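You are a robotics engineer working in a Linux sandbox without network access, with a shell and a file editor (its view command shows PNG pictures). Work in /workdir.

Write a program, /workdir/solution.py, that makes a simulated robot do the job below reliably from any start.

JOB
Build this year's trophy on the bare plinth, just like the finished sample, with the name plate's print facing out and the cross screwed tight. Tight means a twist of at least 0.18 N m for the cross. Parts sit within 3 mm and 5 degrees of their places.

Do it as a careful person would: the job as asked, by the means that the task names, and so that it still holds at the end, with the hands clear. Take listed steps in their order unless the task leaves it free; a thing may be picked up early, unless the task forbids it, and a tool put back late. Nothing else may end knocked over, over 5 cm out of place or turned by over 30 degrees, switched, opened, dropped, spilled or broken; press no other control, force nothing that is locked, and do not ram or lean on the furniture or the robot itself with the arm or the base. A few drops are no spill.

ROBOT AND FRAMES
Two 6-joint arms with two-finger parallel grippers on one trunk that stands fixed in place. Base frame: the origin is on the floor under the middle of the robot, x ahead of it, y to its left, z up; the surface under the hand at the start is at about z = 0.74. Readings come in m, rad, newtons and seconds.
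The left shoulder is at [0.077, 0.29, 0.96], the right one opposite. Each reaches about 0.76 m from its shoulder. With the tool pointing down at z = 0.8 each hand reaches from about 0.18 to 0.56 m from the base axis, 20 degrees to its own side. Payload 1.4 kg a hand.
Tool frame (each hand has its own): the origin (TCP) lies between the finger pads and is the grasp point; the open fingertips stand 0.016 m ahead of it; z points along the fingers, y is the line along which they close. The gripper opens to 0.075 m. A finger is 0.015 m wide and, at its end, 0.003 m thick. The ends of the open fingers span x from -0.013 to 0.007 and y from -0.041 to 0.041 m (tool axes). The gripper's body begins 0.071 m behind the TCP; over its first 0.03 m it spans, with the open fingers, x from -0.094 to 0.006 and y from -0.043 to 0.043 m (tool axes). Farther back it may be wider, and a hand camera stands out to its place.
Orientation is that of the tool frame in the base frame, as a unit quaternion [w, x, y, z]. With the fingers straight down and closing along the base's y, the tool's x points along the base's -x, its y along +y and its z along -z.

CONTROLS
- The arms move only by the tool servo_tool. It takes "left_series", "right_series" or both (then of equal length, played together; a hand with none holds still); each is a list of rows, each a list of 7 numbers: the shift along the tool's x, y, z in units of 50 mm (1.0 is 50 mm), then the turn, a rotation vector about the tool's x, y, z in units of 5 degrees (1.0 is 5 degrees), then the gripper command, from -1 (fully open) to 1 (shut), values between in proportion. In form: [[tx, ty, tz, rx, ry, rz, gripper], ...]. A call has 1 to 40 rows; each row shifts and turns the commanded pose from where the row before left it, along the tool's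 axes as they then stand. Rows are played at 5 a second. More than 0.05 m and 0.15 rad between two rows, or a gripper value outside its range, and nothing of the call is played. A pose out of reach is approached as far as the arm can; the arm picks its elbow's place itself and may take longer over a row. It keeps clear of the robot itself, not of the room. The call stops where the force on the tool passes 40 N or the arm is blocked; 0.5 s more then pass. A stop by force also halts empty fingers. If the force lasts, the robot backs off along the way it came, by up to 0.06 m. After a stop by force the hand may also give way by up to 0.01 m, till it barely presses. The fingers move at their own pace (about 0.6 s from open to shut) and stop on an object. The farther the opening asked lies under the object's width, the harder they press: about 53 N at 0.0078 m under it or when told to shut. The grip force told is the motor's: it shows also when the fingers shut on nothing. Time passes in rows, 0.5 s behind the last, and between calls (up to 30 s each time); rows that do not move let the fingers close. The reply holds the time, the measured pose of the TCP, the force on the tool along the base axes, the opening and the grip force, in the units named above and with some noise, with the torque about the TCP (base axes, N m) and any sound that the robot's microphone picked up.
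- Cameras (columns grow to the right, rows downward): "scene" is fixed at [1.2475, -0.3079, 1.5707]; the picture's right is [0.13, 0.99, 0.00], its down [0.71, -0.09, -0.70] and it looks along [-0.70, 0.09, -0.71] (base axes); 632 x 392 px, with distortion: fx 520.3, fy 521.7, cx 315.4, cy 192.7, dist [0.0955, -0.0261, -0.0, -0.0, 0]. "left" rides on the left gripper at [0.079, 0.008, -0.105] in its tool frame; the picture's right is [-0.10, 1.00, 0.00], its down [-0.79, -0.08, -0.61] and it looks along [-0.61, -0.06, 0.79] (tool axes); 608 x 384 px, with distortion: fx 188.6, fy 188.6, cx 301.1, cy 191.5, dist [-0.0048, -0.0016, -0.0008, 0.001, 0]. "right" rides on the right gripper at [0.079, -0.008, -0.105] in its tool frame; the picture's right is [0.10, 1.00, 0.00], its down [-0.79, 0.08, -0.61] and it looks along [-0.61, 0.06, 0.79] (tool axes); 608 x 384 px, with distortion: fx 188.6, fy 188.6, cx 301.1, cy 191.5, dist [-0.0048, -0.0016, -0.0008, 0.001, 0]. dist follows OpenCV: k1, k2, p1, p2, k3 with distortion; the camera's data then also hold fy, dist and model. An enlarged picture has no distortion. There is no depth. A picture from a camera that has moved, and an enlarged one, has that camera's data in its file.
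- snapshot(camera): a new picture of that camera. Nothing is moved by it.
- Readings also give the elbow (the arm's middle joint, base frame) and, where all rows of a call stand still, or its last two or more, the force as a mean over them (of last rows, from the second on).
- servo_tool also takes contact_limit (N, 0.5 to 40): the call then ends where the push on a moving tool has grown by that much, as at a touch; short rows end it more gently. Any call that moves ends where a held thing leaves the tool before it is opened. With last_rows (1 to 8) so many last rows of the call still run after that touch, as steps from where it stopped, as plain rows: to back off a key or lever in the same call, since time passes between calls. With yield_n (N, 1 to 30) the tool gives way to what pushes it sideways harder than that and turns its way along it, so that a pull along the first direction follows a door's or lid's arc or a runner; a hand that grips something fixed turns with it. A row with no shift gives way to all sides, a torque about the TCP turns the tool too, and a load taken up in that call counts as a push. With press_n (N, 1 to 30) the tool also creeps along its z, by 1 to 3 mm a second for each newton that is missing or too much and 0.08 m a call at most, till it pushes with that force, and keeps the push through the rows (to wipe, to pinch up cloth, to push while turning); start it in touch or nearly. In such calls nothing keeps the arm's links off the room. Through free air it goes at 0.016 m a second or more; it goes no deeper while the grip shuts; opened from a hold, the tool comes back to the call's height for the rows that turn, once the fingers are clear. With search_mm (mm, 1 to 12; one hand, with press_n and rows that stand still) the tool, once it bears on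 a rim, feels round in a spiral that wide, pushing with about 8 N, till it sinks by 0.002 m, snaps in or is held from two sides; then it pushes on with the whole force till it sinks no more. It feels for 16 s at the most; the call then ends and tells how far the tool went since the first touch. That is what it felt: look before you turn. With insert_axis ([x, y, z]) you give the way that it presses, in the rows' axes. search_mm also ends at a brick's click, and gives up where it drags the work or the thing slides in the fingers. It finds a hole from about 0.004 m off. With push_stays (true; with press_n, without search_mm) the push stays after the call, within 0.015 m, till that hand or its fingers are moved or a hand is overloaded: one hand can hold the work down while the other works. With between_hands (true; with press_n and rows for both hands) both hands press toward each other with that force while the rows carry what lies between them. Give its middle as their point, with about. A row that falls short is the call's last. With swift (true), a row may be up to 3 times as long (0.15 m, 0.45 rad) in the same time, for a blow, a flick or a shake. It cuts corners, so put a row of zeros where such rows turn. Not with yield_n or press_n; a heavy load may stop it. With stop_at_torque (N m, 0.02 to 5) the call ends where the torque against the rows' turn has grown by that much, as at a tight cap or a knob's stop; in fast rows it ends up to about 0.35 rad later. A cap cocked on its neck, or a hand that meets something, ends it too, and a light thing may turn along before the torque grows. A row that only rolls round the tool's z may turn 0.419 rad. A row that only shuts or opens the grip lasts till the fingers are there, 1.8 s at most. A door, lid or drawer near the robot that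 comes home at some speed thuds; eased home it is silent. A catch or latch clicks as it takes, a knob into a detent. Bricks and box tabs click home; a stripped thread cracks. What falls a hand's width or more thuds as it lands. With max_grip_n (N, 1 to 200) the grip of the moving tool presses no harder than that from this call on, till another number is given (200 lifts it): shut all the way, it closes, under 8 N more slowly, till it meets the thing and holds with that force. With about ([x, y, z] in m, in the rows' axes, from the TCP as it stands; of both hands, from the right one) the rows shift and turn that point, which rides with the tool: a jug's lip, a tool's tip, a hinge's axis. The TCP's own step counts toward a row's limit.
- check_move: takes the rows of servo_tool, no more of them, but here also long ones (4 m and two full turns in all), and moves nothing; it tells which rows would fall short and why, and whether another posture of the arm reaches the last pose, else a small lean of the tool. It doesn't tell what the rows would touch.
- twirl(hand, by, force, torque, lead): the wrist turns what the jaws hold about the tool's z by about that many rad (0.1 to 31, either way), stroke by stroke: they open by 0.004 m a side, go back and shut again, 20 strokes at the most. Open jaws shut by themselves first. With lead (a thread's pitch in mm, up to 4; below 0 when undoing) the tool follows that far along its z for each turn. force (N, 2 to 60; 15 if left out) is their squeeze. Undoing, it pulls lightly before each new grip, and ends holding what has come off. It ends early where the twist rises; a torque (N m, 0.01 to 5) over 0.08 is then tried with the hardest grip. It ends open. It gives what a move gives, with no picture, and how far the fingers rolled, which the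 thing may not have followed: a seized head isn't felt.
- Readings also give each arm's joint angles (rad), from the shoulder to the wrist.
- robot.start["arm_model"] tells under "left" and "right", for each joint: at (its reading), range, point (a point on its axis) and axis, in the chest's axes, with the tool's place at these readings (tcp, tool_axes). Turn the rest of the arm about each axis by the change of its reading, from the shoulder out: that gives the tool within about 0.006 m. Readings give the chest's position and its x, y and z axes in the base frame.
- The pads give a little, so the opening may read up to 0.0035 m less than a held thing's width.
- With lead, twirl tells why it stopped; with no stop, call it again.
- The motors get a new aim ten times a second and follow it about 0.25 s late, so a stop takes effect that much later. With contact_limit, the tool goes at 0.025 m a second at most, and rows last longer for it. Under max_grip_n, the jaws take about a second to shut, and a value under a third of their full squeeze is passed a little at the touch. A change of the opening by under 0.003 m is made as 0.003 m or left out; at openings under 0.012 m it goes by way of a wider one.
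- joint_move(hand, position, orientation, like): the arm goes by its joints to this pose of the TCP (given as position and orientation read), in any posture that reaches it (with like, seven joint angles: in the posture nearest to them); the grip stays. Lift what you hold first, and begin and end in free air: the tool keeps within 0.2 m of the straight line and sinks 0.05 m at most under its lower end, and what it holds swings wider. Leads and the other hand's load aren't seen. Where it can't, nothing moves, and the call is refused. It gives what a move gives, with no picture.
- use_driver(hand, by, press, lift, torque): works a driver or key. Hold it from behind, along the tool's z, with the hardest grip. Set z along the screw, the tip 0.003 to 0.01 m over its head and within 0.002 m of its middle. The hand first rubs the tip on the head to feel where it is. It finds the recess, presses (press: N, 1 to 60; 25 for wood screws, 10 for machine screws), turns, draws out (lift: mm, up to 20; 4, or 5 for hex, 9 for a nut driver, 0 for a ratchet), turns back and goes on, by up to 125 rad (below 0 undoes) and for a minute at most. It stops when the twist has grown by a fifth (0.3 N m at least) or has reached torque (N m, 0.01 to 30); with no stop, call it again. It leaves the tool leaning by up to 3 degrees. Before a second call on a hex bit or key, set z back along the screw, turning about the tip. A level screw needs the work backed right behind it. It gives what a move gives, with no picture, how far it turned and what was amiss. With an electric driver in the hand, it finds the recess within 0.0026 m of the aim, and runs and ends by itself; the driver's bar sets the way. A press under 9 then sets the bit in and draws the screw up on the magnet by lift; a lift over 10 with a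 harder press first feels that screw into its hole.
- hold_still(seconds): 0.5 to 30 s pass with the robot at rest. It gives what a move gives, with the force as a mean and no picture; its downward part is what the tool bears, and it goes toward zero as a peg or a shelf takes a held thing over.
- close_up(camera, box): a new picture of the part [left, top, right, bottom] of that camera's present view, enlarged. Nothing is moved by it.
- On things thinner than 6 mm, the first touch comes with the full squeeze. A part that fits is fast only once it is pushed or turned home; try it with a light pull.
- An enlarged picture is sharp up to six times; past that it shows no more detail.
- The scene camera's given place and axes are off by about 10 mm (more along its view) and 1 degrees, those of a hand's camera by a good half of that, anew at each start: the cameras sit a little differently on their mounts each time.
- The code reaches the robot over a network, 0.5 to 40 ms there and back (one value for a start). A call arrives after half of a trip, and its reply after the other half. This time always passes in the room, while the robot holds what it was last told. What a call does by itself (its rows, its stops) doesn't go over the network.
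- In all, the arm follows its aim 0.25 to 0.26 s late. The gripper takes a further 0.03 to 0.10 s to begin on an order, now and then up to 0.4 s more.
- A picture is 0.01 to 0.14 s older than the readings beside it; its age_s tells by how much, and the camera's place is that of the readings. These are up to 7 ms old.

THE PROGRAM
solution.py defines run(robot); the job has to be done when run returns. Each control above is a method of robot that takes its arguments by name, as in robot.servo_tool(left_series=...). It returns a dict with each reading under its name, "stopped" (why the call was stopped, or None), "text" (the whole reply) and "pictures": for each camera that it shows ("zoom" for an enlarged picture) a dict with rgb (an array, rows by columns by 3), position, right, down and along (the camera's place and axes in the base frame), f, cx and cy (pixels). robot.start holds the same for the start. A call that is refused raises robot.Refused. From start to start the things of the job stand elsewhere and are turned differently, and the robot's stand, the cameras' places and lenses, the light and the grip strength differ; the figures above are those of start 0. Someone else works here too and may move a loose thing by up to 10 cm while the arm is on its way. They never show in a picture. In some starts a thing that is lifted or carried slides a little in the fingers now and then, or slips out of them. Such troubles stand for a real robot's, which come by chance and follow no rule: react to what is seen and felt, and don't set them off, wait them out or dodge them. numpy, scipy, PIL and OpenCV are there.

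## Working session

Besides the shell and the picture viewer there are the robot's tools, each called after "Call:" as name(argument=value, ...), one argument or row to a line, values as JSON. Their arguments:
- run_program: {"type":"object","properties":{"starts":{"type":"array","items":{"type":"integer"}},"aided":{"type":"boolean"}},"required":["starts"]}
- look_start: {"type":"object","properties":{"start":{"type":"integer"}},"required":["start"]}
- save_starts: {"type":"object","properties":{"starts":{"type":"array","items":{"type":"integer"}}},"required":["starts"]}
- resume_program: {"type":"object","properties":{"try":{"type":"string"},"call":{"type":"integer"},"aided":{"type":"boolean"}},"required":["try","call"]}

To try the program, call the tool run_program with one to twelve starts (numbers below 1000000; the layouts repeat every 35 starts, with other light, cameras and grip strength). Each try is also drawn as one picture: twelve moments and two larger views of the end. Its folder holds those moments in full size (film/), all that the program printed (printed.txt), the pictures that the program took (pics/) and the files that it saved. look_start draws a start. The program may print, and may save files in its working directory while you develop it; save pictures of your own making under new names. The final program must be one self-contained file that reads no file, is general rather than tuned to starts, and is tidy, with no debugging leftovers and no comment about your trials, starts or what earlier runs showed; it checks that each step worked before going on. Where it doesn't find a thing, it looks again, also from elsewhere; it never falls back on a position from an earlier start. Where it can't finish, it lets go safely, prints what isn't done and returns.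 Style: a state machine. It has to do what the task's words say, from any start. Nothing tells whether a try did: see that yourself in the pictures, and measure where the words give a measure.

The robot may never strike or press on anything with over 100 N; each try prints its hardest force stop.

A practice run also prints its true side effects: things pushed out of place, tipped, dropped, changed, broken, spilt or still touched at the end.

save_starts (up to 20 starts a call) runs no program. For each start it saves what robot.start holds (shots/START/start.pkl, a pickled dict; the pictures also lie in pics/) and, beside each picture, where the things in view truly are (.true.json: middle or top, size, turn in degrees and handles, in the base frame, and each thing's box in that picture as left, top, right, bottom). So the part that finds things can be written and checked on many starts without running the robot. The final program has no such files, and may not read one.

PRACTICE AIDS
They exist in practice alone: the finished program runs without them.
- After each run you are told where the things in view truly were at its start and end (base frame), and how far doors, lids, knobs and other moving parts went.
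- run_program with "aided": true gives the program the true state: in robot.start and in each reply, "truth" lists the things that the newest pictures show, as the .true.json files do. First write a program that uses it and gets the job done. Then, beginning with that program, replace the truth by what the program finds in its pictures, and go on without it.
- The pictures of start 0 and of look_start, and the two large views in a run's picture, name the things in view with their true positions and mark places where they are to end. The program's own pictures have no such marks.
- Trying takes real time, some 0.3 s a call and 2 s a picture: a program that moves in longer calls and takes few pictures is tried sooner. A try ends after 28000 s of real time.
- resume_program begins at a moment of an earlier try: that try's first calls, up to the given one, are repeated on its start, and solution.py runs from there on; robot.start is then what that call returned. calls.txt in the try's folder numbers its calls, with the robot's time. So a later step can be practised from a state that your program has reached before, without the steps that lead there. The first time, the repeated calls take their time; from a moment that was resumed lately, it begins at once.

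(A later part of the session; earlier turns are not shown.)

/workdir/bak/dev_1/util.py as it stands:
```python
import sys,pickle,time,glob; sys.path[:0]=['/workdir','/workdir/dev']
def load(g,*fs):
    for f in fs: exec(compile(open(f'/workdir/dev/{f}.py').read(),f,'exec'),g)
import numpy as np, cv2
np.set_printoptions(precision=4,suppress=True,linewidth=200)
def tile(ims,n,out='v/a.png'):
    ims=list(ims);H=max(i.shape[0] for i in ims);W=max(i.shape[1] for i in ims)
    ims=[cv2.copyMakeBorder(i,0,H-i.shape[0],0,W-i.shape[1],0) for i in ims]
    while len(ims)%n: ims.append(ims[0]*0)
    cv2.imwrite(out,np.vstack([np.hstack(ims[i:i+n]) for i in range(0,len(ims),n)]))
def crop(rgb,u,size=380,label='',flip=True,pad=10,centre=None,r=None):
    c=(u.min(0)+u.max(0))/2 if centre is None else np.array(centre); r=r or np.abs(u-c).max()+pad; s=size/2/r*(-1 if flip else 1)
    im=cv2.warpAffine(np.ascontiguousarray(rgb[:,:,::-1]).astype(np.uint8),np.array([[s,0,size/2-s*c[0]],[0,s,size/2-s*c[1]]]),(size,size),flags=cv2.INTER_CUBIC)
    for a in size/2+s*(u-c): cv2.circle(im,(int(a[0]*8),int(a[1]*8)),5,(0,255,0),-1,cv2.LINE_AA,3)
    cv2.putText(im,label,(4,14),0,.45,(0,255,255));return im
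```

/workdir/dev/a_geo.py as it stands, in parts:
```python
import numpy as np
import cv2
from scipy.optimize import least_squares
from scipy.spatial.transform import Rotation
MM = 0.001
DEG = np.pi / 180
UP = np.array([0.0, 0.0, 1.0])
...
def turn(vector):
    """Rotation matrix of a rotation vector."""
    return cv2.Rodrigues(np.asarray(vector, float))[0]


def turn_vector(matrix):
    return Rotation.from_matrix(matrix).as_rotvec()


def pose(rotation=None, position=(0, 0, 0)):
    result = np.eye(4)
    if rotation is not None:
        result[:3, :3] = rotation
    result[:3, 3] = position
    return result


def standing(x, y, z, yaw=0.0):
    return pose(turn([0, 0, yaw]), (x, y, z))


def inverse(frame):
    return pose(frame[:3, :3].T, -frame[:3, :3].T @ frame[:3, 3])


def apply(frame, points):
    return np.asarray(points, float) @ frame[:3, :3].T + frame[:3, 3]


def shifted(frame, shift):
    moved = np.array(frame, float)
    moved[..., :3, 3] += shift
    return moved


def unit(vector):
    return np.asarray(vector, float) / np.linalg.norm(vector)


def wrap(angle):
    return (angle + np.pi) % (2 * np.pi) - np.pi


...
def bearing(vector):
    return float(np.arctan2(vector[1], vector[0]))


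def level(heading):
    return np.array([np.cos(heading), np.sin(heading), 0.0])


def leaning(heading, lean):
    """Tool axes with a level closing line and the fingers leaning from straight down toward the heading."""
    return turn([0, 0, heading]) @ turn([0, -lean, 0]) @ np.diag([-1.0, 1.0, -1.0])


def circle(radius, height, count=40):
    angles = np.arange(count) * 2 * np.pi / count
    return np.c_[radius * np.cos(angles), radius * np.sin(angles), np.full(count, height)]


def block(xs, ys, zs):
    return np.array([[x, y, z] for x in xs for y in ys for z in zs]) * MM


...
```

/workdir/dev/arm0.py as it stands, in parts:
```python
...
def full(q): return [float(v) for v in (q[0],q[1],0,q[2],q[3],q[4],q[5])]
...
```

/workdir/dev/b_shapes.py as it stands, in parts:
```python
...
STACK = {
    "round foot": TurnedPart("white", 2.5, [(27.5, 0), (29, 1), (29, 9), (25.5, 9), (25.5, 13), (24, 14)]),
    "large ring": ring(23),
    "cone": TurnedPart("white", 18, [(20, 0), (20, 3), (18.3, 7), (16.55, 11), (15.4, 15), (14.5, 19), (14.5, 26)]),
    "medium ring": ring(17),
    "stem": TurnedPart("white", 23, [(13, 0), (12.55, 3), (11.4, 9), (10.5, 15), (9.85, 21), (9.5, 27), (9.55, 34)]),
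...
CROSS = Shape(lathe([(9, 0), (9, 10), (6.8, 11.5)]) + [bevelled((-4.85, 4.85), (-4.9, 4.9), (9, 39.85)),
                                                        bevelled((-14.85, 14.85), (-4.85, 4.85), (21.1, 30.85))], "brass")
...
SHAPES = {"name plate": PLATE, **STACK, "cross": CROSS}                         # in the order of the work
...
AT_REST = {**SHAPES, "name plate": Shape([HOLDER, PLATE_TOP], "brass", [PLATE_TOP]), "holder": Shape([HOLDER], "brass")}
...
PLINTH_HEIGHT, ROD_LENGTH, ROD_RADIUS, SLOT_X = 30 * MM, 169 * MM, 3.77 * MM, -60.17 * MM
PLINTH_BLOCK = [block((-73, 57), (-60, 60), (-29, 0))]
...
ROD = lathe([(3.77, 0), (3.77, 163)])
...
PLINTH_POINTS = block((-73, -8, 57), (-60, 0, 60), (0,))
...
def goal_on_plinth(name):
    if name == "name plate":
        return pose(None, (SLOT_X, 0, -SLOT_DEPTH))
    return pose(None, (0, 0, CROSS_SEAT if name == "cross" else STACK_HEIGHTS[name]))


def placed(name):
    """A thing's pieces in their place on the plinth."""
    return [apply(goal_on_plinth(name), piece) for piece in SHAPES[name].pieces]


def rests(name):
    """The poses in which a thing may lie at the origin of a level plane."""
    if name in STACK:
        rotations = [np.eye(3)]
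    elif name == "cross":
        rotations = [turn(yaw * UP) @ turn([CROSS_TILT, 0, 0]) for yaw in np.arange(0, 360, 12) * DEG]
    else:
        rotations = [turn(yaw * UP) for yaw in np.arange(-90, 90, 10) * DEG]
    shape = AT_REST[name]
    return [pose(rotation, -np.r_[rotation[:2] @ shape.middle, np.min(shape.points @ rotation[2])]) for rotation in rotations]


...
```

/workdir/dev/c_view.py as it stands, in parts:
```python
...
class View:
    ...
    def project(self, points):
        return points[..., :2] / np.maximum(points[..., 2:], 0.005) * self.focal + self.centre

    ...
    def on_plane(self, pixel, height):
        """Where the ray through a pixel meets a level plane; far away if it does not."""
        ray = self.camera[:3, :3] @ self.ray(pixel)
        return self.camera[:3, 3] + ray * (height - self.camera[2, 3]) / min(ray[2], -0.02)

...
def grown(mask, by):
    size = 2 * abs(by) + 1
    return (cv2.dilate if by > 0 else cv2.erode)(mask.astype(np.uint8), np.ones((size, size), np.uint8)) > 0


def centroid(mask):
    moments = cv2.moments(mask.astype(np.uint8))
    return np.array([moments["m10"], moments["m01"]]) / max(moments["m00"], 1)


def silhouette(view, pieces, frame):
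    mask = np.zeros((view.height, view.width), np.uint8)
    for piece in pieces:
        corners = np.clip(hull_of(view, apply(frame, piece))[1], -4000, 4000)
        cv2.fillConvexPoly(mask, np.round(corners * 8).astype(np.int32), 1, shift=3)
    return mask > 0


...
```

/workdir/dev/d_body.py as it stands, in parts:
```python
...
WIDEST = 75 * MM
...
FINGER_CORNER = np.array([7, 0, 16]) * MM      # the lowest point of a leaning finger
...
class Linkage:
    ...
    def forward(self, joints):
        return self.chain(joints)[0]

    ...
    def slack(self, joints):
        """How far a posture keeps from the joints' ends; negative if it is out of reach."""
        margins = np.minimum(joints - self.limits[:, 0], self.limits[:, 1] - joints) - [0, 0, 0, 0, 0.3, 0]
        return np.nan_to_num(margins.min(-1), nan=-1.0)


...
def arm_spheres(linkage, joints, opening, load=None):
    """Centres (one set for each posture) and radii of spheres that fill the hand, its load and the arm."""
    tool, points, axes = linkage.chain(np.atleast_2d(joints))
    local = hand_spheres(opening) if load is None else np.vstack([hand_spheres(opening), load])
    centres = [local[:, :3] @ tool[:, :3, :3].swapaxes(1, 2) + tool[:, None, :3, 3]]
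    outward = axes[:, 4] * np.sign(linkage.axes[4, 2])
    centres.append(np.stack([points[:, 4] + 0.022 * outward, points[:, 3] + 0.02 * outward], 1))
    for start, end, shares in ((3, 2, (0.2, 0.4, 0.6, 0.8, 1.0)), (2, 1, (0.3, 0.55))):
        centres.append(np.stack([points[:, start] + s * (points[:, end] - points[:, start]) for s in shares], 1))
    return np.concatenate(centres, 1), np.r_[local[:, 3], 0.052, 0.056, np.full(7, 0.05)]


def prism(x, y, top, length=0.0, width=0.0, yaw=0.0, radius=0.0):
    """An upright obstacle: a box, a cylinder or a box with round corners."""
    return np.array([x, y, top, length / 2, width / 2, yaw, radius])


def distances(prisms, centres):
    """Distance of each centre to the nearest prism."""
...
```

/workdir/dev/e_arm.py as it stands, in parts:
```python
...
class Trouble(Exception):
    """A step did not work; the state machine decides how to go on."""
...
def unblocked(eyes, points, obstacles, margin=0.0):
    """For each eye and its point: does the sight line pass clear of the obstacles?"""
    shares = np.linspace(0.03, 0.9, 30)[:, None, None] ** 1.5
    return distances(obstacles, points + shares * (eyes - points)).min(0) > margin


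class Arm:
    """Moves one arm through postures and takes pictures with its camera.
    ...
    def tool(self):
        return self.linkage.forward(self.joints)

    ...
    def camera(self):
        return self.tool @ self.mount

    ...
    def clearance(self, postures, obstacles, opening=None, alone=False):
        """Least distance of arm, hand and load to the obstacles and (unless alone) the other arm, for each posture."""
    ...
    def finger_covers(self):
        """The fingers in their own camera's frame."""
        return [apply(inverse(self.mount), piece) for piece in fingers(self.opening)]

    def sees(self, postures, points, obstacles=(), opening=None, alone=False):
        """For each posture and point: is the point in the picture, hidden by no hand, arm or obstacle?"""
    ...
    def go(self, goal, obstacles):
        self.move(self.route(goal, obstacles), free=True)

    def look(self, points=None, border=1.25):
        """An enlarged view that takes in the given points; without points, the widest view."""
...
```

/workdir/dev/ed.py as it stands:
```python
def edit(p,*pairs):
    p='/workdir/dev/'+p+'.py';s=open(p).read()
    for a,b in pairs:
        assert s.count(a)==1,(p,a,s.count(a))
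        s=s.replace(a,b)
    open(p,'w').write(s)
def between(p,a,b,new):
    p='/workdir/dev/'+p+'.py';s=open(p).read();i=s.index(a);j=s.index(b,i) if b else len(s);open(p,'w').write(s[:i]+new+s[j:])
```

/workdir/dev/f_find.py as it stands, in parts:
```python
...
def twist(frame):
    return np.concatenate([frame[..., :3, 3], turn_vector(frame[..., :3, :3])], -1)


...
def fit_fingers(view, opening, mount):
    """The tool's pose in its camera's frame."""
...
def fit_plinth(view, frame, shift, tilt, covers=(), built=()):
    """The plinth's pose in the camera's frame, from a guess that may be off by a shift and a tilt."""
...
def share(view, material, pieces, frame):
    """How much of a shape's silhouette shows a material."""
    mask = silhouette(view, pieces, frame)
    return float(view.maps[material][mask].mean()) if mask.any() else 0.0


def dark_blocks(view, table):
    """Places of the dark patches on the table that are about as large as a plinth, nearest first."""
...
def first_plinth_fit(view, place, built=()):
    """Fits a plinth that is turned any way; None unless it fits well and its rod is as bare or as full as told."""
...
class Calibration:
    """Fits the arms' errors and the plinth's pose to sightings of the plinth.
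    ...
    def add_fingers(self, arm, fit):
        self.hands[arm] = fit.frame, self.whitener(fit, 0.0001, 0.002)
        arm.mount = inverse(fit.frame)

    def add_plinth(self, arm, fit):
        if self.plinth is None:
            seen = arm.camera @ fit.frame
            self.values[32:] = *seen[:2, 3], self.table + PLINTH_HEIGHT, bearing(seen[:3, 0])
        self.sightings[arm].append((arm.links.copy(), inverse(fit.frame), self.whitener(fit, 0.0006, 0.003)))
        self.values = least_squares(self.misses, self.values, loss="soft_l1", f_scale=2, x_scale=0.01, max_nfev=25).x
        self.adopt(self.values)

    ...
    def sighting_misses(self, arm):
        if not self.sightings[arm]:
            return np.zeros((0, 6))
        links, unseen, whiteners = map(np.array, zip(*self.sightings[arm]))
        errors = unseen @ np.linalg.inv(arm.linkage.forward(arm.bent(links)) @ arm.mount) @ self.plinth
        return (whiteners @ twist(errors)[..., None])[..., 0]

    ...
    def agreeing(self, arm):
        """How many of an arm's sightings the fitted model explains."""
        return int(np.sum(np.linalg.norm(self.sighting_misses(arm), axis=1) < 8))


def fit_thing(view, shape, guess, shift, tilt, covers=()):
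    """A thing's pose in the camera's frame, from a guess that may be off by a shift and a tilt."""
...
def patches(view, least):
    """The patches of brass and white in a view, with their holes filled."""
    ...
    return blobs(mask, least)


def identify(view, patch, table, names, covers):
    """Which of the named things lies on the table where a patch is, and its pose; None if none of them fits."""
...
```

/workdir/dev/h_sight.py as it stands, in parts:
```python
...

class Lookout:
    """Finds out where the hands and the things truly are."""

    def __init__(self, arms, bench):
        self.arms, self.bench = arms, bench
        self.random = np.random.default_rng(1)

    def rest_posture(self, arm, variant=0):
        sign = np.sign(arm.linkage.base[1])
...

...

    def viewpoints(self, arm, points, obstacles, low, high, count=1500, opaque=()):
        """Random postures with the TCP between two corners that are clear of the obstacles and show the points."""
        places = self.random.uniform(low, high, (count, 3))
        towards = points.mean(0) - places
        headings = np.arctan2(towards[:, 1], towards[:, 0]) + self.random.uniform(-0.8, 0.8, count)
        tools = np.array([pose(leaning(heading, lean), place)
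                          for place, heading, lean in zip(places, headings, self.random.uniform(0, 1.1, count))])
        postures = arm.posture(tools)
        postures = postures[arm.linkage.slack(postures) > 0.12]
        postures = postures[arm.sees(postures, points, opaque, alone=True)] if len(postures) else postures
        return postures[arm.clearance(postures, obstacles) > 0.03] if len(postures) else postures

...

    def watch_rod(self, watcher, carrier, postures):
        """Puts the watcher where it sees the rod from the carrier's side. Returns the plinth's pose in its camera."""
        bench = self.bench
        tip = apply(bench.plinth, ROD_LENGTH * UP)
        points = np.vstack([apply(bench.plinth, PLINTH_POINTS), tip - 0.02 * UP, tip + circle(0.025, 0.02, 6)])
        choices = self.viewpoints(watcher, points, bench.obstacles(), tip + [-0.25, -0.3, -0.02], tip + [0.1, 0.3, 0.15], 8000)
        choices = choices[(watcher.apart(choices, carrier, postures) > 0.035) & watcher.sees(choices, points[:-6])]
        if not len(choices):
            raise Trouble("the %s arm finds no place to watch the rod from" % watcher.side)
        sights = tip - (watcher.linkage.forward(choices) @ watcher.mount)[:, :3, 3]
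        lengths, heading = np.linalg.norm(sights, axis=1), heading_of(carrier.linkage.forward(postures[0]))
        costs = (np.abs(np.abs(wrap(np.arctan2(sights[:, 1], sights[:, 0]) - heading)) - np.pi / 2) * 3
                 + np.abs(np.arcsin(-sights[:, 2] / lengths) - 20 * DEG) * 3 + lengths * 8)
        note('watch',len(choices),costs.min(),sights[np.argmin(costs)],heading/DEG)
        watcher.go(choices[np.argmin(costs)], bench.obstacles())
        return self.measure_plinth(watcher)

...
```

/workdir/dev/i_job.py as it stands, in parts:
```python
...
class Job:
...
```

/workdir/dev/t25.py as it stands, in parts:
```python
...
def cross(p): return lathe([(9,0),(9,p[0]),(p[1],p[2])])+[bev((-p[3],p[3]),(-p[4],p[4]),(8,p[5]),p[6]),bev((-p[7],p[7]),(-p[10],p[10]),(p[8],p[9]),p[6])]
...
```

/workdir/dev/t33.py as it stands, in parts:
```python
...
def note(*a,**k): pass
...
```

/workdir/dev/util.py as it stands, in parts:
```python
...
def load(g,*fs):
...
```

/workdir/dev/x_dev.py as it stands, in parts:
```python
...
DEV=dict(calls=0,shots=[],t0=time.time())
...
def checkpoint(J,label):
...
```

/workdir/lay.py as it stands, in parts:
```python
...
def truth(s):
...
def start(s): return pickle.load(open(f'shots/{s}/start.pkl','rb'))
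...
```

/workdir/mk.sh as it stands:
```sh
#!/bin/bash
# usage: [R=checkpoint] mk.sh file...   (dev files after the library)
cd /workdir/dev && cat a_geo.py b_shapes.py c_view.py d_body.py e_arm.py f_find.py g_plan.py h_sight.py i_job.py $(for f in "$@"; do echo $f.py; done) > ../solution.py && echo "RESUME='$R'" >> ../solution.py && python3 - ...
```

```bash
cd /workdir && cat > dev/g_plan.py <<'E'

# ---------------------------------------------------------------- the table, and ways to take things

TABLE = 0.74
TALLEST = 0.25              # nothing on the table stands higher than this
GRID = np.mgrid[0.14:0.87:0.04, -0.72:0.73:0.04].reshape(2, -1).T       # places at which the table is looked at
PAD_POINT = np.array([3.5, 0, 12.5]) * MM       # where the pads meet a thing, in the tool's frame
APPROACH = 0.045            # the hand comes straight down from this far above a grasp


def footprint(points):
    """The least upright box around some points."""
    (x, y), (length, width), degrees = cv2.minAreaRect(np.float32(points[:, :2]) * 1000)
    return prism(x * MM, y * MM, points[:, 2].max(), length * MM, width * MM, degrees * DEG)


def solid(shape, frame):
    """The obstacle that a thing makes."""
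    points = apply(frame, shape.points)
    if (isinstance(shape, TurnedPart) or shape is CROSS) and abs(frame[2, 2]) > 0.95:
        return prism(*frame[:2, 3], points[:, 2].max(), radius=shape.radius)
    return footprint(points)


class Bench:
    """What is known of the table and the things on it."""

    def __init__(self):
        self.table = TABLE
        self.bare = np.zeros(len(GRID), bool)       # where the table's top has been seen
        self.plinth = self.sample = None
        self.loose = {}                             # poses of the things that lie on the table
        self.built = []                             # names of the things that are in place on the plinth
        self.clutter = []                           # obstacles for whatever else was seen

    @property
    def grid(self):
        return np.c_[GRID, np.full(len(GRID), self.table)]

    def room(self):
        """The table, and walls to either side beyond which there may be anything."""
        sides = np.r_[GRID[self.bare, 1], -0.62, 0.5]
        return [prism(0.5, 0, self.table, 1.4, 3.0), prism(0.5, sides.min() - 0.5, 2.0, 2.0, 1.0),
                prism(0.5, sides.max() + 0.5, 2.0, 2.0, 1.0)]

    def unknown(self):
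        """The obstacles while it is not known what stands where."""
        return self.obstacles() + [prism(0.8, 0, self.table + TALLEST, 0.9, 3.0), prism(0.5, 0, self.table + 0.06, 1.0, 3.0)]

    def covers(self, camera, name, place):
        """The other things that stand between a camera and a place, in the camera's frame."""
        solids = [apply(frame, AT_REST[other].points) for other, frame in self.loose.items() if other != name]
        solids += [apply(self.plinth, np.vstack(placed(other))) for other in self.built
                   if other != name and (name not in self.built or other == "name plate")]
        if name not in self.built:
            solids += [apply(self.plinth, piece) for piece in PLINTH_BLOCK + ROD]
        solids = [apply(inverse(camera), points) for points in solids]
        return [points for points in solids if points[:, 2].min() > 0.005
                and np.linalg.norm(points.mean(0)) < np.linalg.norm(place - camera[:3, 3])]

    def trophies(self, without=()):
        """The obstacles that the plinth, what is built on it and the sample make."""
        found = []
        for plinth, names in ((self.plinth, set(self.built) - set(without)), (self.sample, SHAPES)):
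            if plinth is not None:
                found += [footprint(apply(plinth, PLINTH_POINTS))]
                found += [solid(SHAPES[name], plinth @ goal_on_plinth(name)) for name in names]
        if self.plinth is not None and "rod" not in without:
            found.append(prism(*apply(self.plinth, ROD_LENGTH * UP), radius=ROD_RADIUS))
        return found

    def things(self, without=()):
        return (self.clutter + self.trophies(without)
                + [solid(AT_REST[name], frame) for name, frame in self.loose.items() if name not in without])

    def obstacles(self, without=()):
        return self.room() + self.things(without)

    def free_spots(self, name):
        near = np.linalg.norm(GRID[:, None] - GRID, axis=2) < 0.06
        return self.grid[(near @ self.bare.astype(int) >= 7) & (distances(self.things([name]), self.grid) > 0.05)]


def pinching(point, floor, heading, lean):
    """The tool's pose with its pads over a point and its lowest corner at a height."""
    axes = leaning(heading, lean)
    position = point - axes @ PAD_POINT
    position[2] = floor - (axes @ FINGER_CORNER)[2]
    return pose(axes, position)


def heading_of(tool):
    return wrap(bearing(tool[:3, 1]) - np.pi / 2)


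def lean_of(tool):
    return float(np.arctan2(-tool[2, 0], -tool[2, 2]))


def carrying(frame, hold, heading):
    """The tool's pose that holds a thing at a pose, turned about the thing's upright to give a heading."""
    swing = heading - heading_of(frame @ inverse(hold))
    return pose(turn(swing * UP) @ frame[:3, :3], frame[:3, 3]) @ inverse(hold)


def outward_of(arm, frame):
    return bearing(frame[:3, 3] - arm.linkage.base)


def workable(arm, tools, lifts, slack=0.07):
    """For each tool pose: does the arm reach it at all these heights above it?"""
    lifted = np.stack([shifted(np.array(tools), lift * UP) for lift in lifts], 1)
    return arm.linkage.slack(arm.posture(lifted)).min(1) > slack


def grasp_choices(name, frame, outward):
    """Families of tool poses that take a resting thing: the opening that they need, and each pose with its cost."""
    place, leans = frame[:3, 3], np.arange(-12, 58, 3) * DEG
    if name == "name plate":
        ahead = bearing(frame[:3, 0])
        by_ends = [(pinching(place, place[2] + floor * MM, ahead, lean), abs(lean - 39 * DEG) * 4 + floor / 5 - 2)
                   for lean in leans[leans > 0] for floor in (18, 27)]
        by_faces = [(pinching(place, place[2] + 20 * MM, ahead + way, lean), abs(lean - 24 * DEG) * 2)
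                    for lean in leans for way in (-np.pi / 2, np.pi / 2)]
        return [(WIDEST, by_ends), (0.022, by_faces)]
    if name == "cross":
        middle = apply(frame, 26 * MM * UP)
        by_bar = [(pinching(middle, middle[2] - 4.5 * MM, bearing(frame[:3, 2]) + way, lean), abs(lean + 6 * DEG) * 4)
                  for lean in leans for way in (0, np.pi)]
        return [(0.048, by_bar)]
    part = STACK[name]
    choices = [(pinching(place, place[2] + part.pinch, outward + aside, lean), abs(lean - 44 * DEG) * 6 + abs(aside))
               for lean in leans[leans > 0] for aside in np.arange(-75, 76, 15) * DEG]
    return [(min(WIDEST, part.width + 0.016), choices)]


def deliverable(arm, bench, name, holds, opening):
    """For each way of holding a thing: can the arm bring it to its place on the plinth?"""
    if name == "name plate":
        tools = bench.plinth @ goal_on_plinth(name) @ np.linalg.inv(holds)
        good = workable(arm, tools, (0, 0.05))
        for lift in (0, 0.03):
            postures = arm.posture(shifted(tools[good], lift * UP))
            good[good] = arm.clearance(postures, bench.obstacles([name]), opening, alone=True) > 0.006
        return good
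    tip = bench.plinth @ pose(None, ROD_LENGTH * UP)
    tools = [carrying(tip, hold, outward_of(arm, tip)) for hold in holds]
    steep = np.array([lean_of(tool) > (60 if name == "cross" else 33) * DEG for tool in tools])
    return steep & workable(arm, tools, (0.04, 0, -0.01) if name == "cross" else (0.04, 0, -0.05))


Grasp = namedtuple("Grasp", "cost arm hold opening direct")


def plan_grasps(arms, bench, name, frame):
    """The ways to take a thing, the best first. Those that lead straight to its place come before all others."""
    grasps, things, shape = [], bench.things([name]) + bench.room()[1:], SHAPES[name]
    marks = apply(frame, (shape.middle + shape.corners) / 2)
    for arm in arms:
        for opening, choices in grasp_choices(name, frame, outward_of(arm, frame)):
            tools, costs = map(np.array, zip(*choices))
            keep = workable(arm, tools, (0, APPROACH))
            if not keep.any():
                continue
            tools, holds, postures = tools[keep], np.linalg.inv(tools[keep]) @ frame, arm.posture(tools[keep])
            gaps = arm.clearance(postures, things, opening, alone=True)
            heights = arm.clearance(postures, bench.room()[:1], opening, alone=True)
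            hidden = sum(weight * ~arm.sees(arm.posture(shifted(tools, lift * UP)), marks, things, opening, True).all(1)
                         for lift, weight in ((APPROACH, 4), (0.004, 2)))
            direct = deliverable(arm, bench, name, holds, opening)
            reach = np.linalg.norm(frame[:2, 3] - arm.linkage.base[:2])
            costs = costs[keep] + np.maximum(0.02 - gaps, 0) * 250 + hidden + 3 * reach + 20 * ~direct
            grasps += [Grasp(costs[index], arm, holds[index], opening, direct[index])
                       for index in np.flatnonzero((gaps > 0.003) & (heights > 0.0005))]
    return sorted(grasps, key=lambda grasp: grasp.cost)


def plan_relay(arm, bench, name, hold, lay):
    """A pose on free table in which the arm can leave a thing lying as it lay, for a better grasp."""
    shape, arms = SHAPES[name], (arm, arm.other)
    rest = resting(shape, lay[:3, :3])
    frames = np.array([standing(*spot, yaw) @ rest for spot in bench.free_spots(name) for yaw in np.arange(0, 360, 20) * DEG]
                      ).reshape(-1, 4, 4)
    frames = frames[workable(arm, frames @ inverse(hold), (0, APPROACH), 0.12)]
    gaps = arm.clearance(arm.posture(frames @ inverse(hold)), bench.things([name]) + bench.room()[1:], arm.opening + 0.016, True)
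    frames, gaps = frames[gaps > 0.015], gaps[gaps > 0.015]
    costs = [min(6 * abs(np.linalg.norm(frame[:2, 3] - each.linkage.base[:2]) - 0.42)
                 + np.hypot(*frame[:2, 2]) * abs(wrap(bearing(frame[:3, 2]) - outward_of(each, frame))) for each in arms)
             + 0.5 * abs(wrap(heading_of(frame @ inverse(hold)) - outward_of(arm, frame))) - 50 * min(gap, 0.04)
             for frame, gap in zip(frames, gaps)]
    trials = [(grasp.cost, index) for index in np.argsort(costs)[:10]
              for grasp in plan_grasps(arms, bench, name, frames[index])[:1]]
    if not trials:
        raise Trouble("there is no free place to put the %s" % name)
    return frames[min(trials)[1]]


def turning_grip(cross, heading, lift=0.0):
    """The tool's pose on the top of the cross as it stands on the rod."""
    return pinching(cross[:3, 3], cross[2, 3] + 33 * MM + lift, heading, 55 * DEG)


def plan_strokes(arms, bench, cross):
    """The arm that has most room for quarter turns of the cross, and the heading at which they end."""
    best = []
    for arm in arms:
        headings = outward_of(arm, cross) + np.arange(-70, 71, 5) * DEG
        postures = arm.posture(np.array([turning_grip(cross, heading) for heading in headings]))
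        gaps = arm.clearance(postures, bench.obstacles(SHAPES), 0.026, alone=True)
        room = np.minimum(np.minimum(arm.linkage.slack(postures), 0.4), np.nan_to_num(gaps) * 25)
        best += [(room[first:first + 21].min() - 0.002 * abs(first - 4), arm, headings[first + 1]) for first in range(9)]
    room, arm, heading = max(best, key=lambda choice: choice[0])
    if room < 0.02:
        raise Trouble("neither arm can turn the cross")
    return arm, heading


def plan_hold_down(arm, bench, sweep):
    """The pose in which a shut hand bears on the plinth, clear of the other arm's postures."""
    points = apply(bench.plinth, block((-8, -35), (-46, 46), (0,)))
    choices = [(pinching(point, point[2], outward_of(arm, bench.plinth) + aside, lean), abs(lean - 0.6) + abs(aside) / 2 + index // 2)
               for index, point in enumerate(points) for lean in np.arange(20, 60, 5) * DEG for aside in np.arange(-60, 61, 10) * DEG]
    tools, costs = map(np.array, zip(*choices))
    keep = workable(arm, tools, (0, APPROACH))
    postures = arm.posture(shifted(tools[keep], 0.012 * UP))
    gaps = np.minimum(arm.clearance(postures, bench.obstacles(), 0.0, alone=True) + 0.01,
                      arm.apart(postures, arm.other, sweep, 0.0) - 0.02)
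    if not np.any(gaps > 0.012):
        raise Trouble("the %s hand has no room to hold the plinth down" % arm.side)
    return tools[keep][np.argmin(costs[keep] - 200 * np.minimum(gaps, 0.021))]
E
python3 - <<'E'
import sys;sys.path[:0]=['/workdir/dev']
from ed import *
edit('a_geo',('import numpy as np\nimport cv2\n','from collections import Counter, namedtuple\nfrom enum import Enum, auto\n\nimport cv2\nimport numpy as np\n'))
edit('b_shapes',('''    shape = AT_REST[name]
    return [pose(rotation, -np.r_[rotation[:2] @ shape.middle, np.min(shape.points @ rotation[2])]) for rotation in rotations]
''','''    return [resting(AT_REST[name], rotation) for rotation in rotations]
'''),('def rests(name):','''def resting(shape, rotation):
    """The pose in which a turned shape touches a level plane, with its middle over the origin."""
    return pose(rotation, -np.r_[rotation[:2] @ shape.middle, np.min(shape.points @ rotation[2])])


def rests(name):'''))
edit('d_body',('''    centres = [local''','''    centres = [local'''))
between('h_sight','    def viewpoints',"    def watch_rod",'''    def viewpoints(self, arm, obstacles, low, high, count, towards=None):
        """Random postures that are clear of the obstacles, with the TCP between two corners."""
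        places = self.random.uniform(low, high, (count, 3))
        aims = places - arm.linkage.base if towards is None else towards - places
        headings = np.arctan2(aims[:, 1], aims[:, 0]) + self.random.uniform(-0.8, 0.8, count)
        leans = self.random.uniform(*((-0.3, 0.6) if towards is None else (0, 1.1)), count)
        postures = arm.posture(np.array([pose(leaning(*angles), place) for place, *angles in zip(places, headings, leans)]))
        postures = postures[arm.linkage.slack(postures) > 0.12]
        return postures[arm.clearance(postures, obstacles) > 0.03]

    def high_viewpoints(self, arm, count, towards=None):
        """Viewpoints on the arm's own side that are safe whatever stands on the table."""
        near, far = np.sort(np.sign(arm.linkage.base[1]) * np.array([-0.1, 0.42]))
        return self.viewpoints(arm, self.bench.unknown(), (0.2, near, self.bench.table + 0.2),
                               (0.55, far, self.bench.table + 0.38), count, towards)

    def measure_hand(self, arm, calibration):
        for variant in range(3):
            arm.go(self.rest_posture(arm, variant), self.bench.unknown())
            view = arm.look(apply(arm.tool, block((7,), (-45, 45), (16, -20))))
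            fit = fit_fingers(view, arm.opening, arm.mount)
            note('fingers',fit.support,fit.error,twist(inverse(arm.mount)@inverse(fit.frame))/MM)
            if fit.support > 0.8:
                return calibration.add_fingers(arm, fit)
        raise Trouble("the %s fingers were not found in their camera's picture" % arm.side)

    def find_plinth(self):
        """Searches for the plinth that is being built on. Returns the arm that sees it, and its fit."""
        bench = self.bench
        for variant in (1, 2, 0):
            for arm in self.arms:
                arm.go(self.rest_posture(arm, variant), bench.unknown())
                for place in dark_blocks(arm.look(), bench.table)[:3]:
                    if bench.sample is None or np.linalg.norm(place - bench.sample[:3, 3]) > 0.05:
                        fit = first_plinth_fit(arm.look(place + PLINTH_POINTS, 1.8), place, bench.built)
                        if fit:
                            return arm, fit
        raise Trouble("the plinth was not found")

    def calibrate(self):
        """Looks at the plinth from many postures to learn how each arm's readings are off."""
        bench, obstacles = self.bench, self.bench.unknown()
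        for arm in self.arms:
            self.rest(arm, obstacles)
        calibration = Calibration(self.arms, bench.table)
        for arm in self.arms:
            self.measure_hand(arm, calibration)
        calibration.add_plinth(*self.find_plinth())
        for arm in self.arms:
            self.rest(arm.other, obstacles)
            used, points = [arm.joints], apply(calibration.plinth, PLINTH_POINTS)
            postures = self.high_viewpoints(arm, 3000, points.mean(0))
            postures = postures[arm.sees(postures, points).all(1)]
            while calibration.agreeing(arm) < 7:
                if len(used) > 14 or not len(postures):
                    raise Trouble("the sightings of the plinth disagree")
                apart = np.linalg.norm(postures[:, None] - used, axis=2).min(1)
                used.append(postures[np.argsort(apart)[int(len(apart) * (0.5 if len(used) < 2 else 0.95))]])
                arm.go(used[-1], obstacles)
                doubt = 1 / (1 + calibration.agreeing(arm))
                view = arm.look(apply(calibration.plinth, PLINTH_POINTS), 1.25 + 0.7 * doubt)
                fit = fit_plinth(view, inverse(arm.camera) @ calibration.plinth, 0.015 * doubt, 0.04 * doubt)
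                note(arm.side,fit.support,twist(inverse(calibration.plinth)@arm.camera@fit.frame)/MM)
                if fit.support > 0.7:
                    calibration.add_plinth(arm, fit)
        bench.plinth = calibration.plinth
        bench.table = bench.plinth[2, 3] - PLINTH_HEIGHT
        note('cal',calibration.values/MM,*[np.linalg.norm(calibration.sighting_misses(a),axis=1) for a in self.arms])

    def find_sample(self, arm, view):
        bench = self.bench
        for place in dark_blocks(view, bench.table):
            if np.linalg.norm(place - bench.plinth[:3, 3]) > 0.1:
                close = arm.look(np.vstack([place + PLINTH_POINTS, place + 0.2 * UP]), 1.4)
                fit = first_plinth_fit(close, place, list(SHAPES))
                if fit:
                    return self.upright(arm.camera, fit.frame)
        return None

    def upright(self, camera, frame):
        """A plinth's pose on the table, from its pose in a camera's frame."""
        seen = camera @ frame
        return standing(*seen[:2, 3], self.bench.table + PLINTH_HEIGHT, bearing(seen[:3, 0]))

    @staticmethod
    def legible(eyes, points):
        """For each eye and point on the table: is the view near and steep enough to tell what lies there?"""
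        return np.sum((points - eyes) ** 2, -1) < 0.75 * (eyes - points)[..., 2]

    def in_view(self, arm, points, obstacles):
        return arm.sees(arm.joints, points, obstacles)[0] & self.legible(arm.camera[:3, 3], points)

    def scan(self, arm):
        """Brings the bench up to date with all that one wide picture shows. Returns which places of the grid it shows."""
        bench, view, into = self.bench, arm.look(), inverse(arm.camera)
        if bench.sample is None:
            bench.sample = self.find_sample(arm, view)
        tall, eye = bench.trophies(), arm.camera[:3, 3]
        shown = self.in_view(arm, bench.grid, tall)
        columns, rows = view.project(apply(into, bench.grid[shown])).T.astype(int)
        bench.bare[shown] |= view.maps["table"][rows.clip(0, view.height - 1), columns.clip(0, view.width - 1)] > 0.8
        bench.clutter = [thing for thing in bench.clutter if not self.in_view(arm, around(thing, bench.table), tall).all()]
        known, confirmed = np.zeros((view.height, view.width), bool), []
        for name, frame in list(bench.loose.items()):
            shape = AT_REST[name]
            mask = silhouette(view, shape.pieces, into @ frame)
            zone = grown(mask, int(view.focal * 0.005 / np.linalg.norm(frame[:3, 3] - eye)) + 1)
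            if not self.in_view(arm, apply(frame, shape.corners), bench.things([name])).all():
                known |= zone
            elif view.maps[shape.material][zone].sum() > 0.4 * mask.sum():
                known |= zone
                confirmed.append(name)
            else:
                note('gone',name)
                del bench.loose[name]
        for patch in patches(view, 12):
            place = view.on_plane(centroid(patch), bench.table + 0.008)
            rim = grown(patch, 3) & ~grown(patch, 1)
            if (known[patch].mean() < 0.3 and view.maps["table"][rim].mean() > 0.5 and self.in_view(arm, place[None], ())[0]
                    and unblocked(eye[None], place[None], tall, 0.005)[0]):
                self.examine(arm, view, patch, confirmed)
        return shown & unblocked(eye[None], bench.grid, tall, 0.015)

    def examine(self, arm, view, patch, confirmed):
        """Takes a close look at an unexplained patch, and enters it as one of the job's things or as clutter."""
        bench = self.bench
        edge = np.argwhere(grown(patch, 2) & ~grown(patch, 1))[:, ::-1]
        spread = np.array([view.on_plane(pixel, bench.table) for pixel in edge])
        close, middle = arm.look(spread, 1.6), view.on_plane(centroid(patch), bench.table)
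        pixel = close.project(apply(inverse(arm.camera), middle))
        near = sorted(patches(close, 0.3 * patch.sum()), key=lambda other: np.linalg.norm(centroid(other) - pixel))
        names = [name for name in AT_REST if name not in confirmed + bench.built
                 and (name != "holder" or "name plate" in bench.built)]
        covers = arm.finger_covers() + bench.covers(arm.camera, None, middle + 0.03 * unit(arm.camera[:3, 3] - middle))
        found = identify(close, near[0], bench.table, names, covers) if near else None
        if found:
            name, bench.loose[name] = found
            confirmed.append(name)
            bench.clutter = [thing for thing in bench.clutter if distances([thing], found[1][:3, 3]) > 0.005]
        elif np.all(arm.sees(arm.joints, spread, bench.trophies())):
            sight = middle - arm.camera[:3, 3]
            depth = np.ptp(spread @ level(bearing(sight)))
            height = min(depth * -sight[2] / np.hypot(*sight[:2]), 2 * np.ptp(spread, axis=0).max(), TALLEST)
            bench.clutter.append(footprint(spread + height * UP))
            note('clutter',bench.clutter[-1])

    def survey(self, wanted, hint=None):
        """Looks over the table from fresh viewpoints until the wanted things are found.

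        With a hint it looks near that place first; without one it goes on until little is left unseen.
        """
        bench = self.bench
        reach = np.min([np.linalg.norm(GRID - arm.linkage.base[:2], axis=1) for arm in self.arms], 0)
        worth = 1.0 * (reach < 0.74) * (np.abs(GRID[:, 1]) < 0.62)
        if hint is not None:
            worth *= 1 + 30 * (np.linalg.norm(GRID - hint[:2], axis=1) < 0.14)
        for arm in self.arms:
            self.rest(arm, bench.obstacles())
        choices = []
        for arm in self.arms:
            postures = self.high_viewpoints(arm, 900)[:150]
            eyes = (arm.linkage.forward(postures) @ arm.mount)[:, None, :3, 3]
            shown = self.legible(eyes, bench.grid) & arm.sees(postures, bench.grid, alone=True)
            choices += [(arm, *choice) for choice in zip(postures, shown)]
        for _ in range(10):
            arm, posture, expected = max(choices, key=lambda choice: worth @ choice[2])
            found = all(name in bench.loose for name in wanted)
            if found and (hint is not None or bench.sample is not None and worth @ expected < 25):
                break
            self.rest(arm.other, bench.unknown())
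            arm.go(posture, bench.unknown())
            shown = self.scan(arm)
            note('survey',arm.side,arm.camera[:3,3],worth@expected,worth@shown,list(bench.loose))
            worth *= np.where(shown, 0.05, np.where(expected, 0.5, 1))

    def measure(self, arm, name, frame, shift, tilt=0.01, border=1.5):
        """A thing's pose as this arm now sees it, or None if it is not near the given pose."""
        shape = (AT_REST if name in self.bench.loose else SHAPES)[name]
        view = arm.look(apply(frame, shape.corners + np.sign(shape.corners - shape.middle) * shift), border)
        covers = arm.finger_covers() + self.bench.covers(arm.camera, name, frame[:3, 3])
        fit = fit_thing(view, shape, inverse(arm.camera) @ frame, shift, tilt, covers)
        note('measure',name,fit.support,share(view,shape.material,shape.pieces,fit.frame),twist(inverse(frame)@arm.camera@fit.frame)/MM,fit=(shape.pieces,fit.frame))
        return arm.camera @ fit.frame if fit.support > 0.55 else None

''')
edit('h_sight',('''self.viewpoints(watcher, points, bench.obstacles(), tip + [-0.25, -0.3, -0.02], tip + [0.1, 0.3, 0.15], 8000)
        choices = choices[(watcher.apart(choices, carrier, postures) > 0.035) & watcher.sees(choices, points[:-6])]''','''self.viewpoints(watcher, bench.obstacles(), tip + [-0.25, -0.3, -0.02], tip + [0.1, 0.3, 0.15], 6000, tip)
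        choices = choices[watcher.sees(choices, points, alone=True).all(1) & watcher.sees(choices, points[:-6]).all(1)]
        choices = choices[watcher.apart(choices, carrier, postures) > 0.035]'''),
('class Lookout:','''def around(obstacle, height):
    """A ring of points a little outside an obstacle."""
    return circle(np.hypot(*obstacle[3:5]) + obstacle[6] + 0.01, height, 8) + [*obstacle[:2], 0]


class Lookout:'''))
E
cat > dev/x_truth.py <<'E'

def true_frame(n,t,table=.74):
    x,y,z=t['centre'];yaw=t['yaw']*DEG
    if n=='cross': return standing(x,y,z+table-.74,yaw)@pose(turn([t['tilt']*DEG,0,0]))@pose(None,(0,0,-.02))
    if n in('name plate','holder'): return standing(x,y,table+.003,yaw+np.pi/2)
    if n in('bare plinth','finished trophy'): return standing(x,y,table+.03,yaw+np.pi/2)@pose(None,(.008,0,0))
    return standing(x,y,table)
def fill(B,T,plinth=False):
    P=true_frame('bare plinth',T['bare plinth'])
    if plinth: B.plinth=P
    d=B.plinth[:3,3]-P[:3,3]
    for n,t in T.items():
        if n in SHAPES and n not in B.built: B.loose[n]=shifted(true_frame(n,t),d)
    B.sample=true_frame('finished trophy',T['finished trophy']) if 'finished trophy' in T else shifted(P,(.4,.08,0))
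    B.bare=(GRID[:,1]>P[1,3]-.6)&(GRID[:,1]<P[1,3]+.6)&(GRID[:,0]>P[0,3]-.22)
    B.clutter=[prism(P[0,3]+.225,P[1,3]+.29,.785,.04,.08),prism(P[0,3]+.37,P[1,3]-.49,.93,radius=.06)]
def compare(B,T):
    for n in ['bare plinth','finished trophy',*SHAPES]:
        f={'bare plinth':B.plinth,'finished trophy':B.sample}.get(n,B.loose.get(n))
        if n not in T or f is None: print('   cmp',n,'found' if f is not None else 'MISSING','' if n in T else 'no truth');continue
        t=true_frame(n,T[n]);print('   cmp',n,((f-t)[:3,3]/MM).round(0),'%.0f'%(turn_vector(f[:3,:3]@t[:3,:3].T)[2]/DEG),end=';')
    print('\n   clutter',np.array(B.clutter))
E
cat > dev/e18.py <<'E'
def main(robot):
    J=Job(robot);J.lookout.calibrate();B=J.bench;checkpoint(J,'calibrated')
    J.lookout.survey(list(SHAPES));checkpoint(J,'surveyed')
    compare(B,DEV['T']);pickle.dump(DEV['T'],open('T.pkl','wb'))
E
./mk.sh x_truth x_dev e18 && sed -n 1,25p dev/h_sight.py
```

```text
# ---------------------------------------------------------------- looking about

def around(obstacle, height):
    """A ring of points a little outside an obstacle."""
    return circle(np.hypot(*obstacle[3:5]) + obstacle[6] + 0.01, height, 8) + [*obstacle[:2], 0]


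class Lookout:
    """Finds out where the hands and the things truly are."""

    def __init__(self, arms, bench):
        self.arms, self.bench = arms, bench
        self.random = np.random.default_rng(1)

    def rest_posture(self, arm, variant=0):
        sign = np.sign(arm.linkage.base[1])
        heading, lean, x, y = ((-0.15, 0.35, 0.26, 0.31), (-0.5, 0.45, 0.29, 0.22), (0.1, 0.15, 0.25, 0.27))[variant % 3]
        return arm.posture(pose(leaning(sign * heading, lean), (x, sign * y, self.bench.table + 0.32)))

    def rest(self, arm, obstacles):
        if np.abs(arm.joints - self.rest_posture(arm)).max() > 0.1:
            arm.go(self.rest_posture(arm), obstacles)

    def viewpoints(self, arm, obstacles, low, high, count, towards=None):
```

```bash
cd /workdir && cat > dev/t28.py <<'E'
from util import *
import lay
def note(*a,**k): pass
load(globals(),'a_geo','b_shapes','c_view','d_body','e_arm','f_find','g_plan','x_truth')
class R: pass
for s in map(int,sys.argv[1:]) if sys.argv[1:] else range(35):
    T=lay.truth(s)
    if 'bare plinth' not in T: continue
    r=R();r.start=lay.start(s);arms=[Arm(r,x) for x in('left','right')];arms[0].other,arms[1].other=arms[::-1];B=Bench();fill(B,T,True);out=[]
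    t0=time.time()
    for n in SHAPES:
        F=B.loose[n]
        for k in range(3):
            g=plan_grasps(arms,B,n,F)
            if not g: out.append(n[:7]+':NONE');break
            g=g[0];t=F@inverse(g.hold);out.append('%s%s%.0f'%('' if g.direct else '*',g.arm.side[0],lean_of(t)/DEG)+('(%.0f)'%(g.cost%20) if g.cost%20>5 else ''))
            if g.direct: break
            g.arm.opening=g.opening-.016
            try: F=plan_relay(g.arm,B,n,g.hold,F);out.append('->(%.2f %.2f)'%tuple(F[:2,3]))
            except Trouble as e: out.append(str(e));break
        if n=='name plate': B.loose['holder']=B.loose[n]
        del B.loose[n];B.built.append(n)
    c=B.plinth@goal_on_plinth('cross')
    try:
        A,h=plan_strokes(arms,B,c);out.append('| %s %.0f'%(A.side[0],(h-outward_of(A,c))/DEG))
        t=plan_hold_down(A.other,B,A.posture(np.array([turning_grip(c,h+k*45*DEG) for k in range(3)])));out.append('hold %.0f %.0f %s'%(lean_of(t)/DEG,(heading_of(t)-outward_of(A.other,c))/DEG,np.round(apply(inverse(B.plinth)@t,PAD_POINT)[:2]/MM)))
    except Trouble as e: out.append(str(e))
    print(s,' '.join(out),'%.1fs'%(time.time()-t0))
E
OMP_NUM_THREADS=1 python3 dev/t28.py; (for i in $(seq 12); do sleep 20; top -bn1 | head -14 | tail -12 | cut -c1-90; done > v/top.txt 2>&1 &)
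```

```text
0 r39 r45 l42 l45 r45 r45 l42 l45 l51 l45 l-0 | l -45 the right hand has no room to hold the plinth down 3.0s
1 r15 r42 r54 l45 r42 l45 l45 l39 r45 l45 r-6 | l -45 hold 55 40 [ -8. -46.] 3.9s
2 r39 r42 l45 l45 r45 r42 l45 l45 r45 l45 r-6 | l -45 hold 55 40 [-35. -46.] 2.7s
3 r9 r45 r45 l45 r45 r45 r45 r36 r45 l45 *r-6 ->(0.36 0.09) l-6 | l -45 hold 55 60 [ -8. -46.] 4.1s
4 r18 r45 l42 l45 r45 l42 l45 l45 r45 l45 *l30 ->(0.44 0.40) l-6 | l -45 the right hand has no room to hold the plinth down 3.8s
5 r51 l45 r45 l45 l42 r45 l45 l45 l45 r45 r-3 | l -45 the right hand has no room to hold the plinth down 3.2s
6 r-12 r42 r42 l45 r45 r45 l45 l45 r45 l45 *r15 ->(0.33 0.06) l-6 | l -45 hold 55 60 [ -8. -46.] 5.4s
7 r39 r45 l45 l45 l45 r54 l45 r45 r45 l45 *r3 ->(0.37 -0.06) r-6 | l -45 the right hand has no room to hold the plinth down 4.7s
8 r39 r45 l39 l45 r45 r45 l45 r45 l45 l45 *l-6 ->(0.29 0.18) l-6 | l -45 hold 55 40 [ -8. -46.] 5.8s
10 r15 r45 r45 l45 r45 r45 l45 l45 r45 r45 *l24 ->(0.29 0.10) l-6 | l -45 the right hand has no room to hold the plinth down 5.2s
11 r39 r42 l45 l45 r45 r45 l45 r45 r45 l45 r-6 | l -45 hold 55 40 [ -8. -46.] 4.6s
12 r15 r45 r45 l45 r45 r45 l45 l45 r45 l45 cross:NONE | l -45 the right hand has no room to hold the plinth down 4.8s
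13 r-12 r42 l42 l45 l36 r45 l45 l45 r42 l45 *l0 ->(0.29 0.10) l-6 | l -45 hold 55 60 [ -8. -46.] 5.5s
14 r15 r45 r42 l45 r45 l45 l45 l45 r45 l51 r-6 | l -45 hold 55 60 [ -8. -46.] 5.0s
15 r18 r45 r39 l45 medium :NONE r45 r45 l45 r45 l45 *r-6 ->(0.29 -0.18) r-6 | r -45 hold 55 -40 [-8. 46.] 6.1s
16 r18 r45 l42 r45 r45 r45 r45 l45 r45 r45 l-6 | l -45 the right hand has no room to hold the plinth down 4.3s
17 r15 r42 l42 l45 r42 l57(8) r54(6) l45 l42 *l3(9) ->(0.46 0.28) l45 *r-6 ->(0.26 -0.22) r-6 | l -45 hold 55 40 [ -8. -46.] 10.6s
18 r39 r45 l48 l48 r45 r45 r45 l48 r45 l48 r-6 | r -45 the left hand has no room to hold the plinth down 4.1s
19 r39 r45 l42 l45 l45 r45 l45 l45 r45 l45 l-6 | l -45 hold 55 60 [ -8. -46.] 4.8s
20 r15 r45 l45 l45 r45 r45 r45 l45 r42 l45 *r0 ->(0.29 -0.10) r-6 | l -45 the right hand has no room to hold the plinth down 5.1s
21 r39 r45 l42 r45 r45 r45 l45 l42 l45 l45 r-9 | l -45 hold 55 60 [ -8. -46.] 3.6s
22 r12 r45 l45 l45 r45 r45 l45 r45 l45 l45 r-6 | l -45 the right hand has no room to hold the plinth down 2.9s
23 r39 r45 l45 l45 l45 r45 l45 l42 r45 l45 *l6 ->(0.29 -0.06) r-6 | l -45 the right hand has no room to hold the plinth down 3.8s
24 r15 r45 l45 l45 r45 r45 l45 l45 r42 l45 l-3 | l -45 hold 55 40 [ -8. -46.] 2.7s
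25 r15 r45 l45 l45 r45 r45 l45 l45 r45 l45 *l24 ->(0.29 0.18) l-6 | l -45 hold 55 40 [ -8. -46.] 3.8s
26 r39 r42 l45 l45 r45 r45 l45 r45 r45 l45 *l-6 ->(0.29 0.10) l-6 | l -45 hold 55 60 [ -8. -46.] 4.6s
27 r12 r45 l42 r51 r42 r45 l45 l45 r45 r45 r-6 | l -45 hold 55 60 [ -8. -46.] 2.9s
28 r12 l45 l42 l45 r45 r45 l42 l45 r39 l45 *r-6 ->(0.29 -0.18) r-6 | l -45 hold 55 60 [ -8. -46.] 5.5s
29 r42 r45 l45 l45 r45 r45 l45 l45 r45 r42 *r36(6) ->(0.37 0.03) l-6 | l -45 the right hand has no room to hold the plinth down 4.8s
30 r39 l45 r42 r45 r45 r45 l45 l45 r45 l45 r-6 | l -45 hold 55 40 [ -8. -46.] 3.8s
32 r9 r45 r45 l45 r45 r45 l45 l45 r45 l45 r-6 | l -45 the right hand has no room to hold the plinth down 2.8s
33 r15 r45 l45 l45 l45 l42 l45 l45 r42 l45 l-3(5) | l -45 the right hand has no room to hold the plinth down 2.5s
34 r-6 l45 l45 l45 r45 r45 l45 l45 r45 r45 r-6 | l -45 hold 55 60 [ -8. -46.] 3.8s
```

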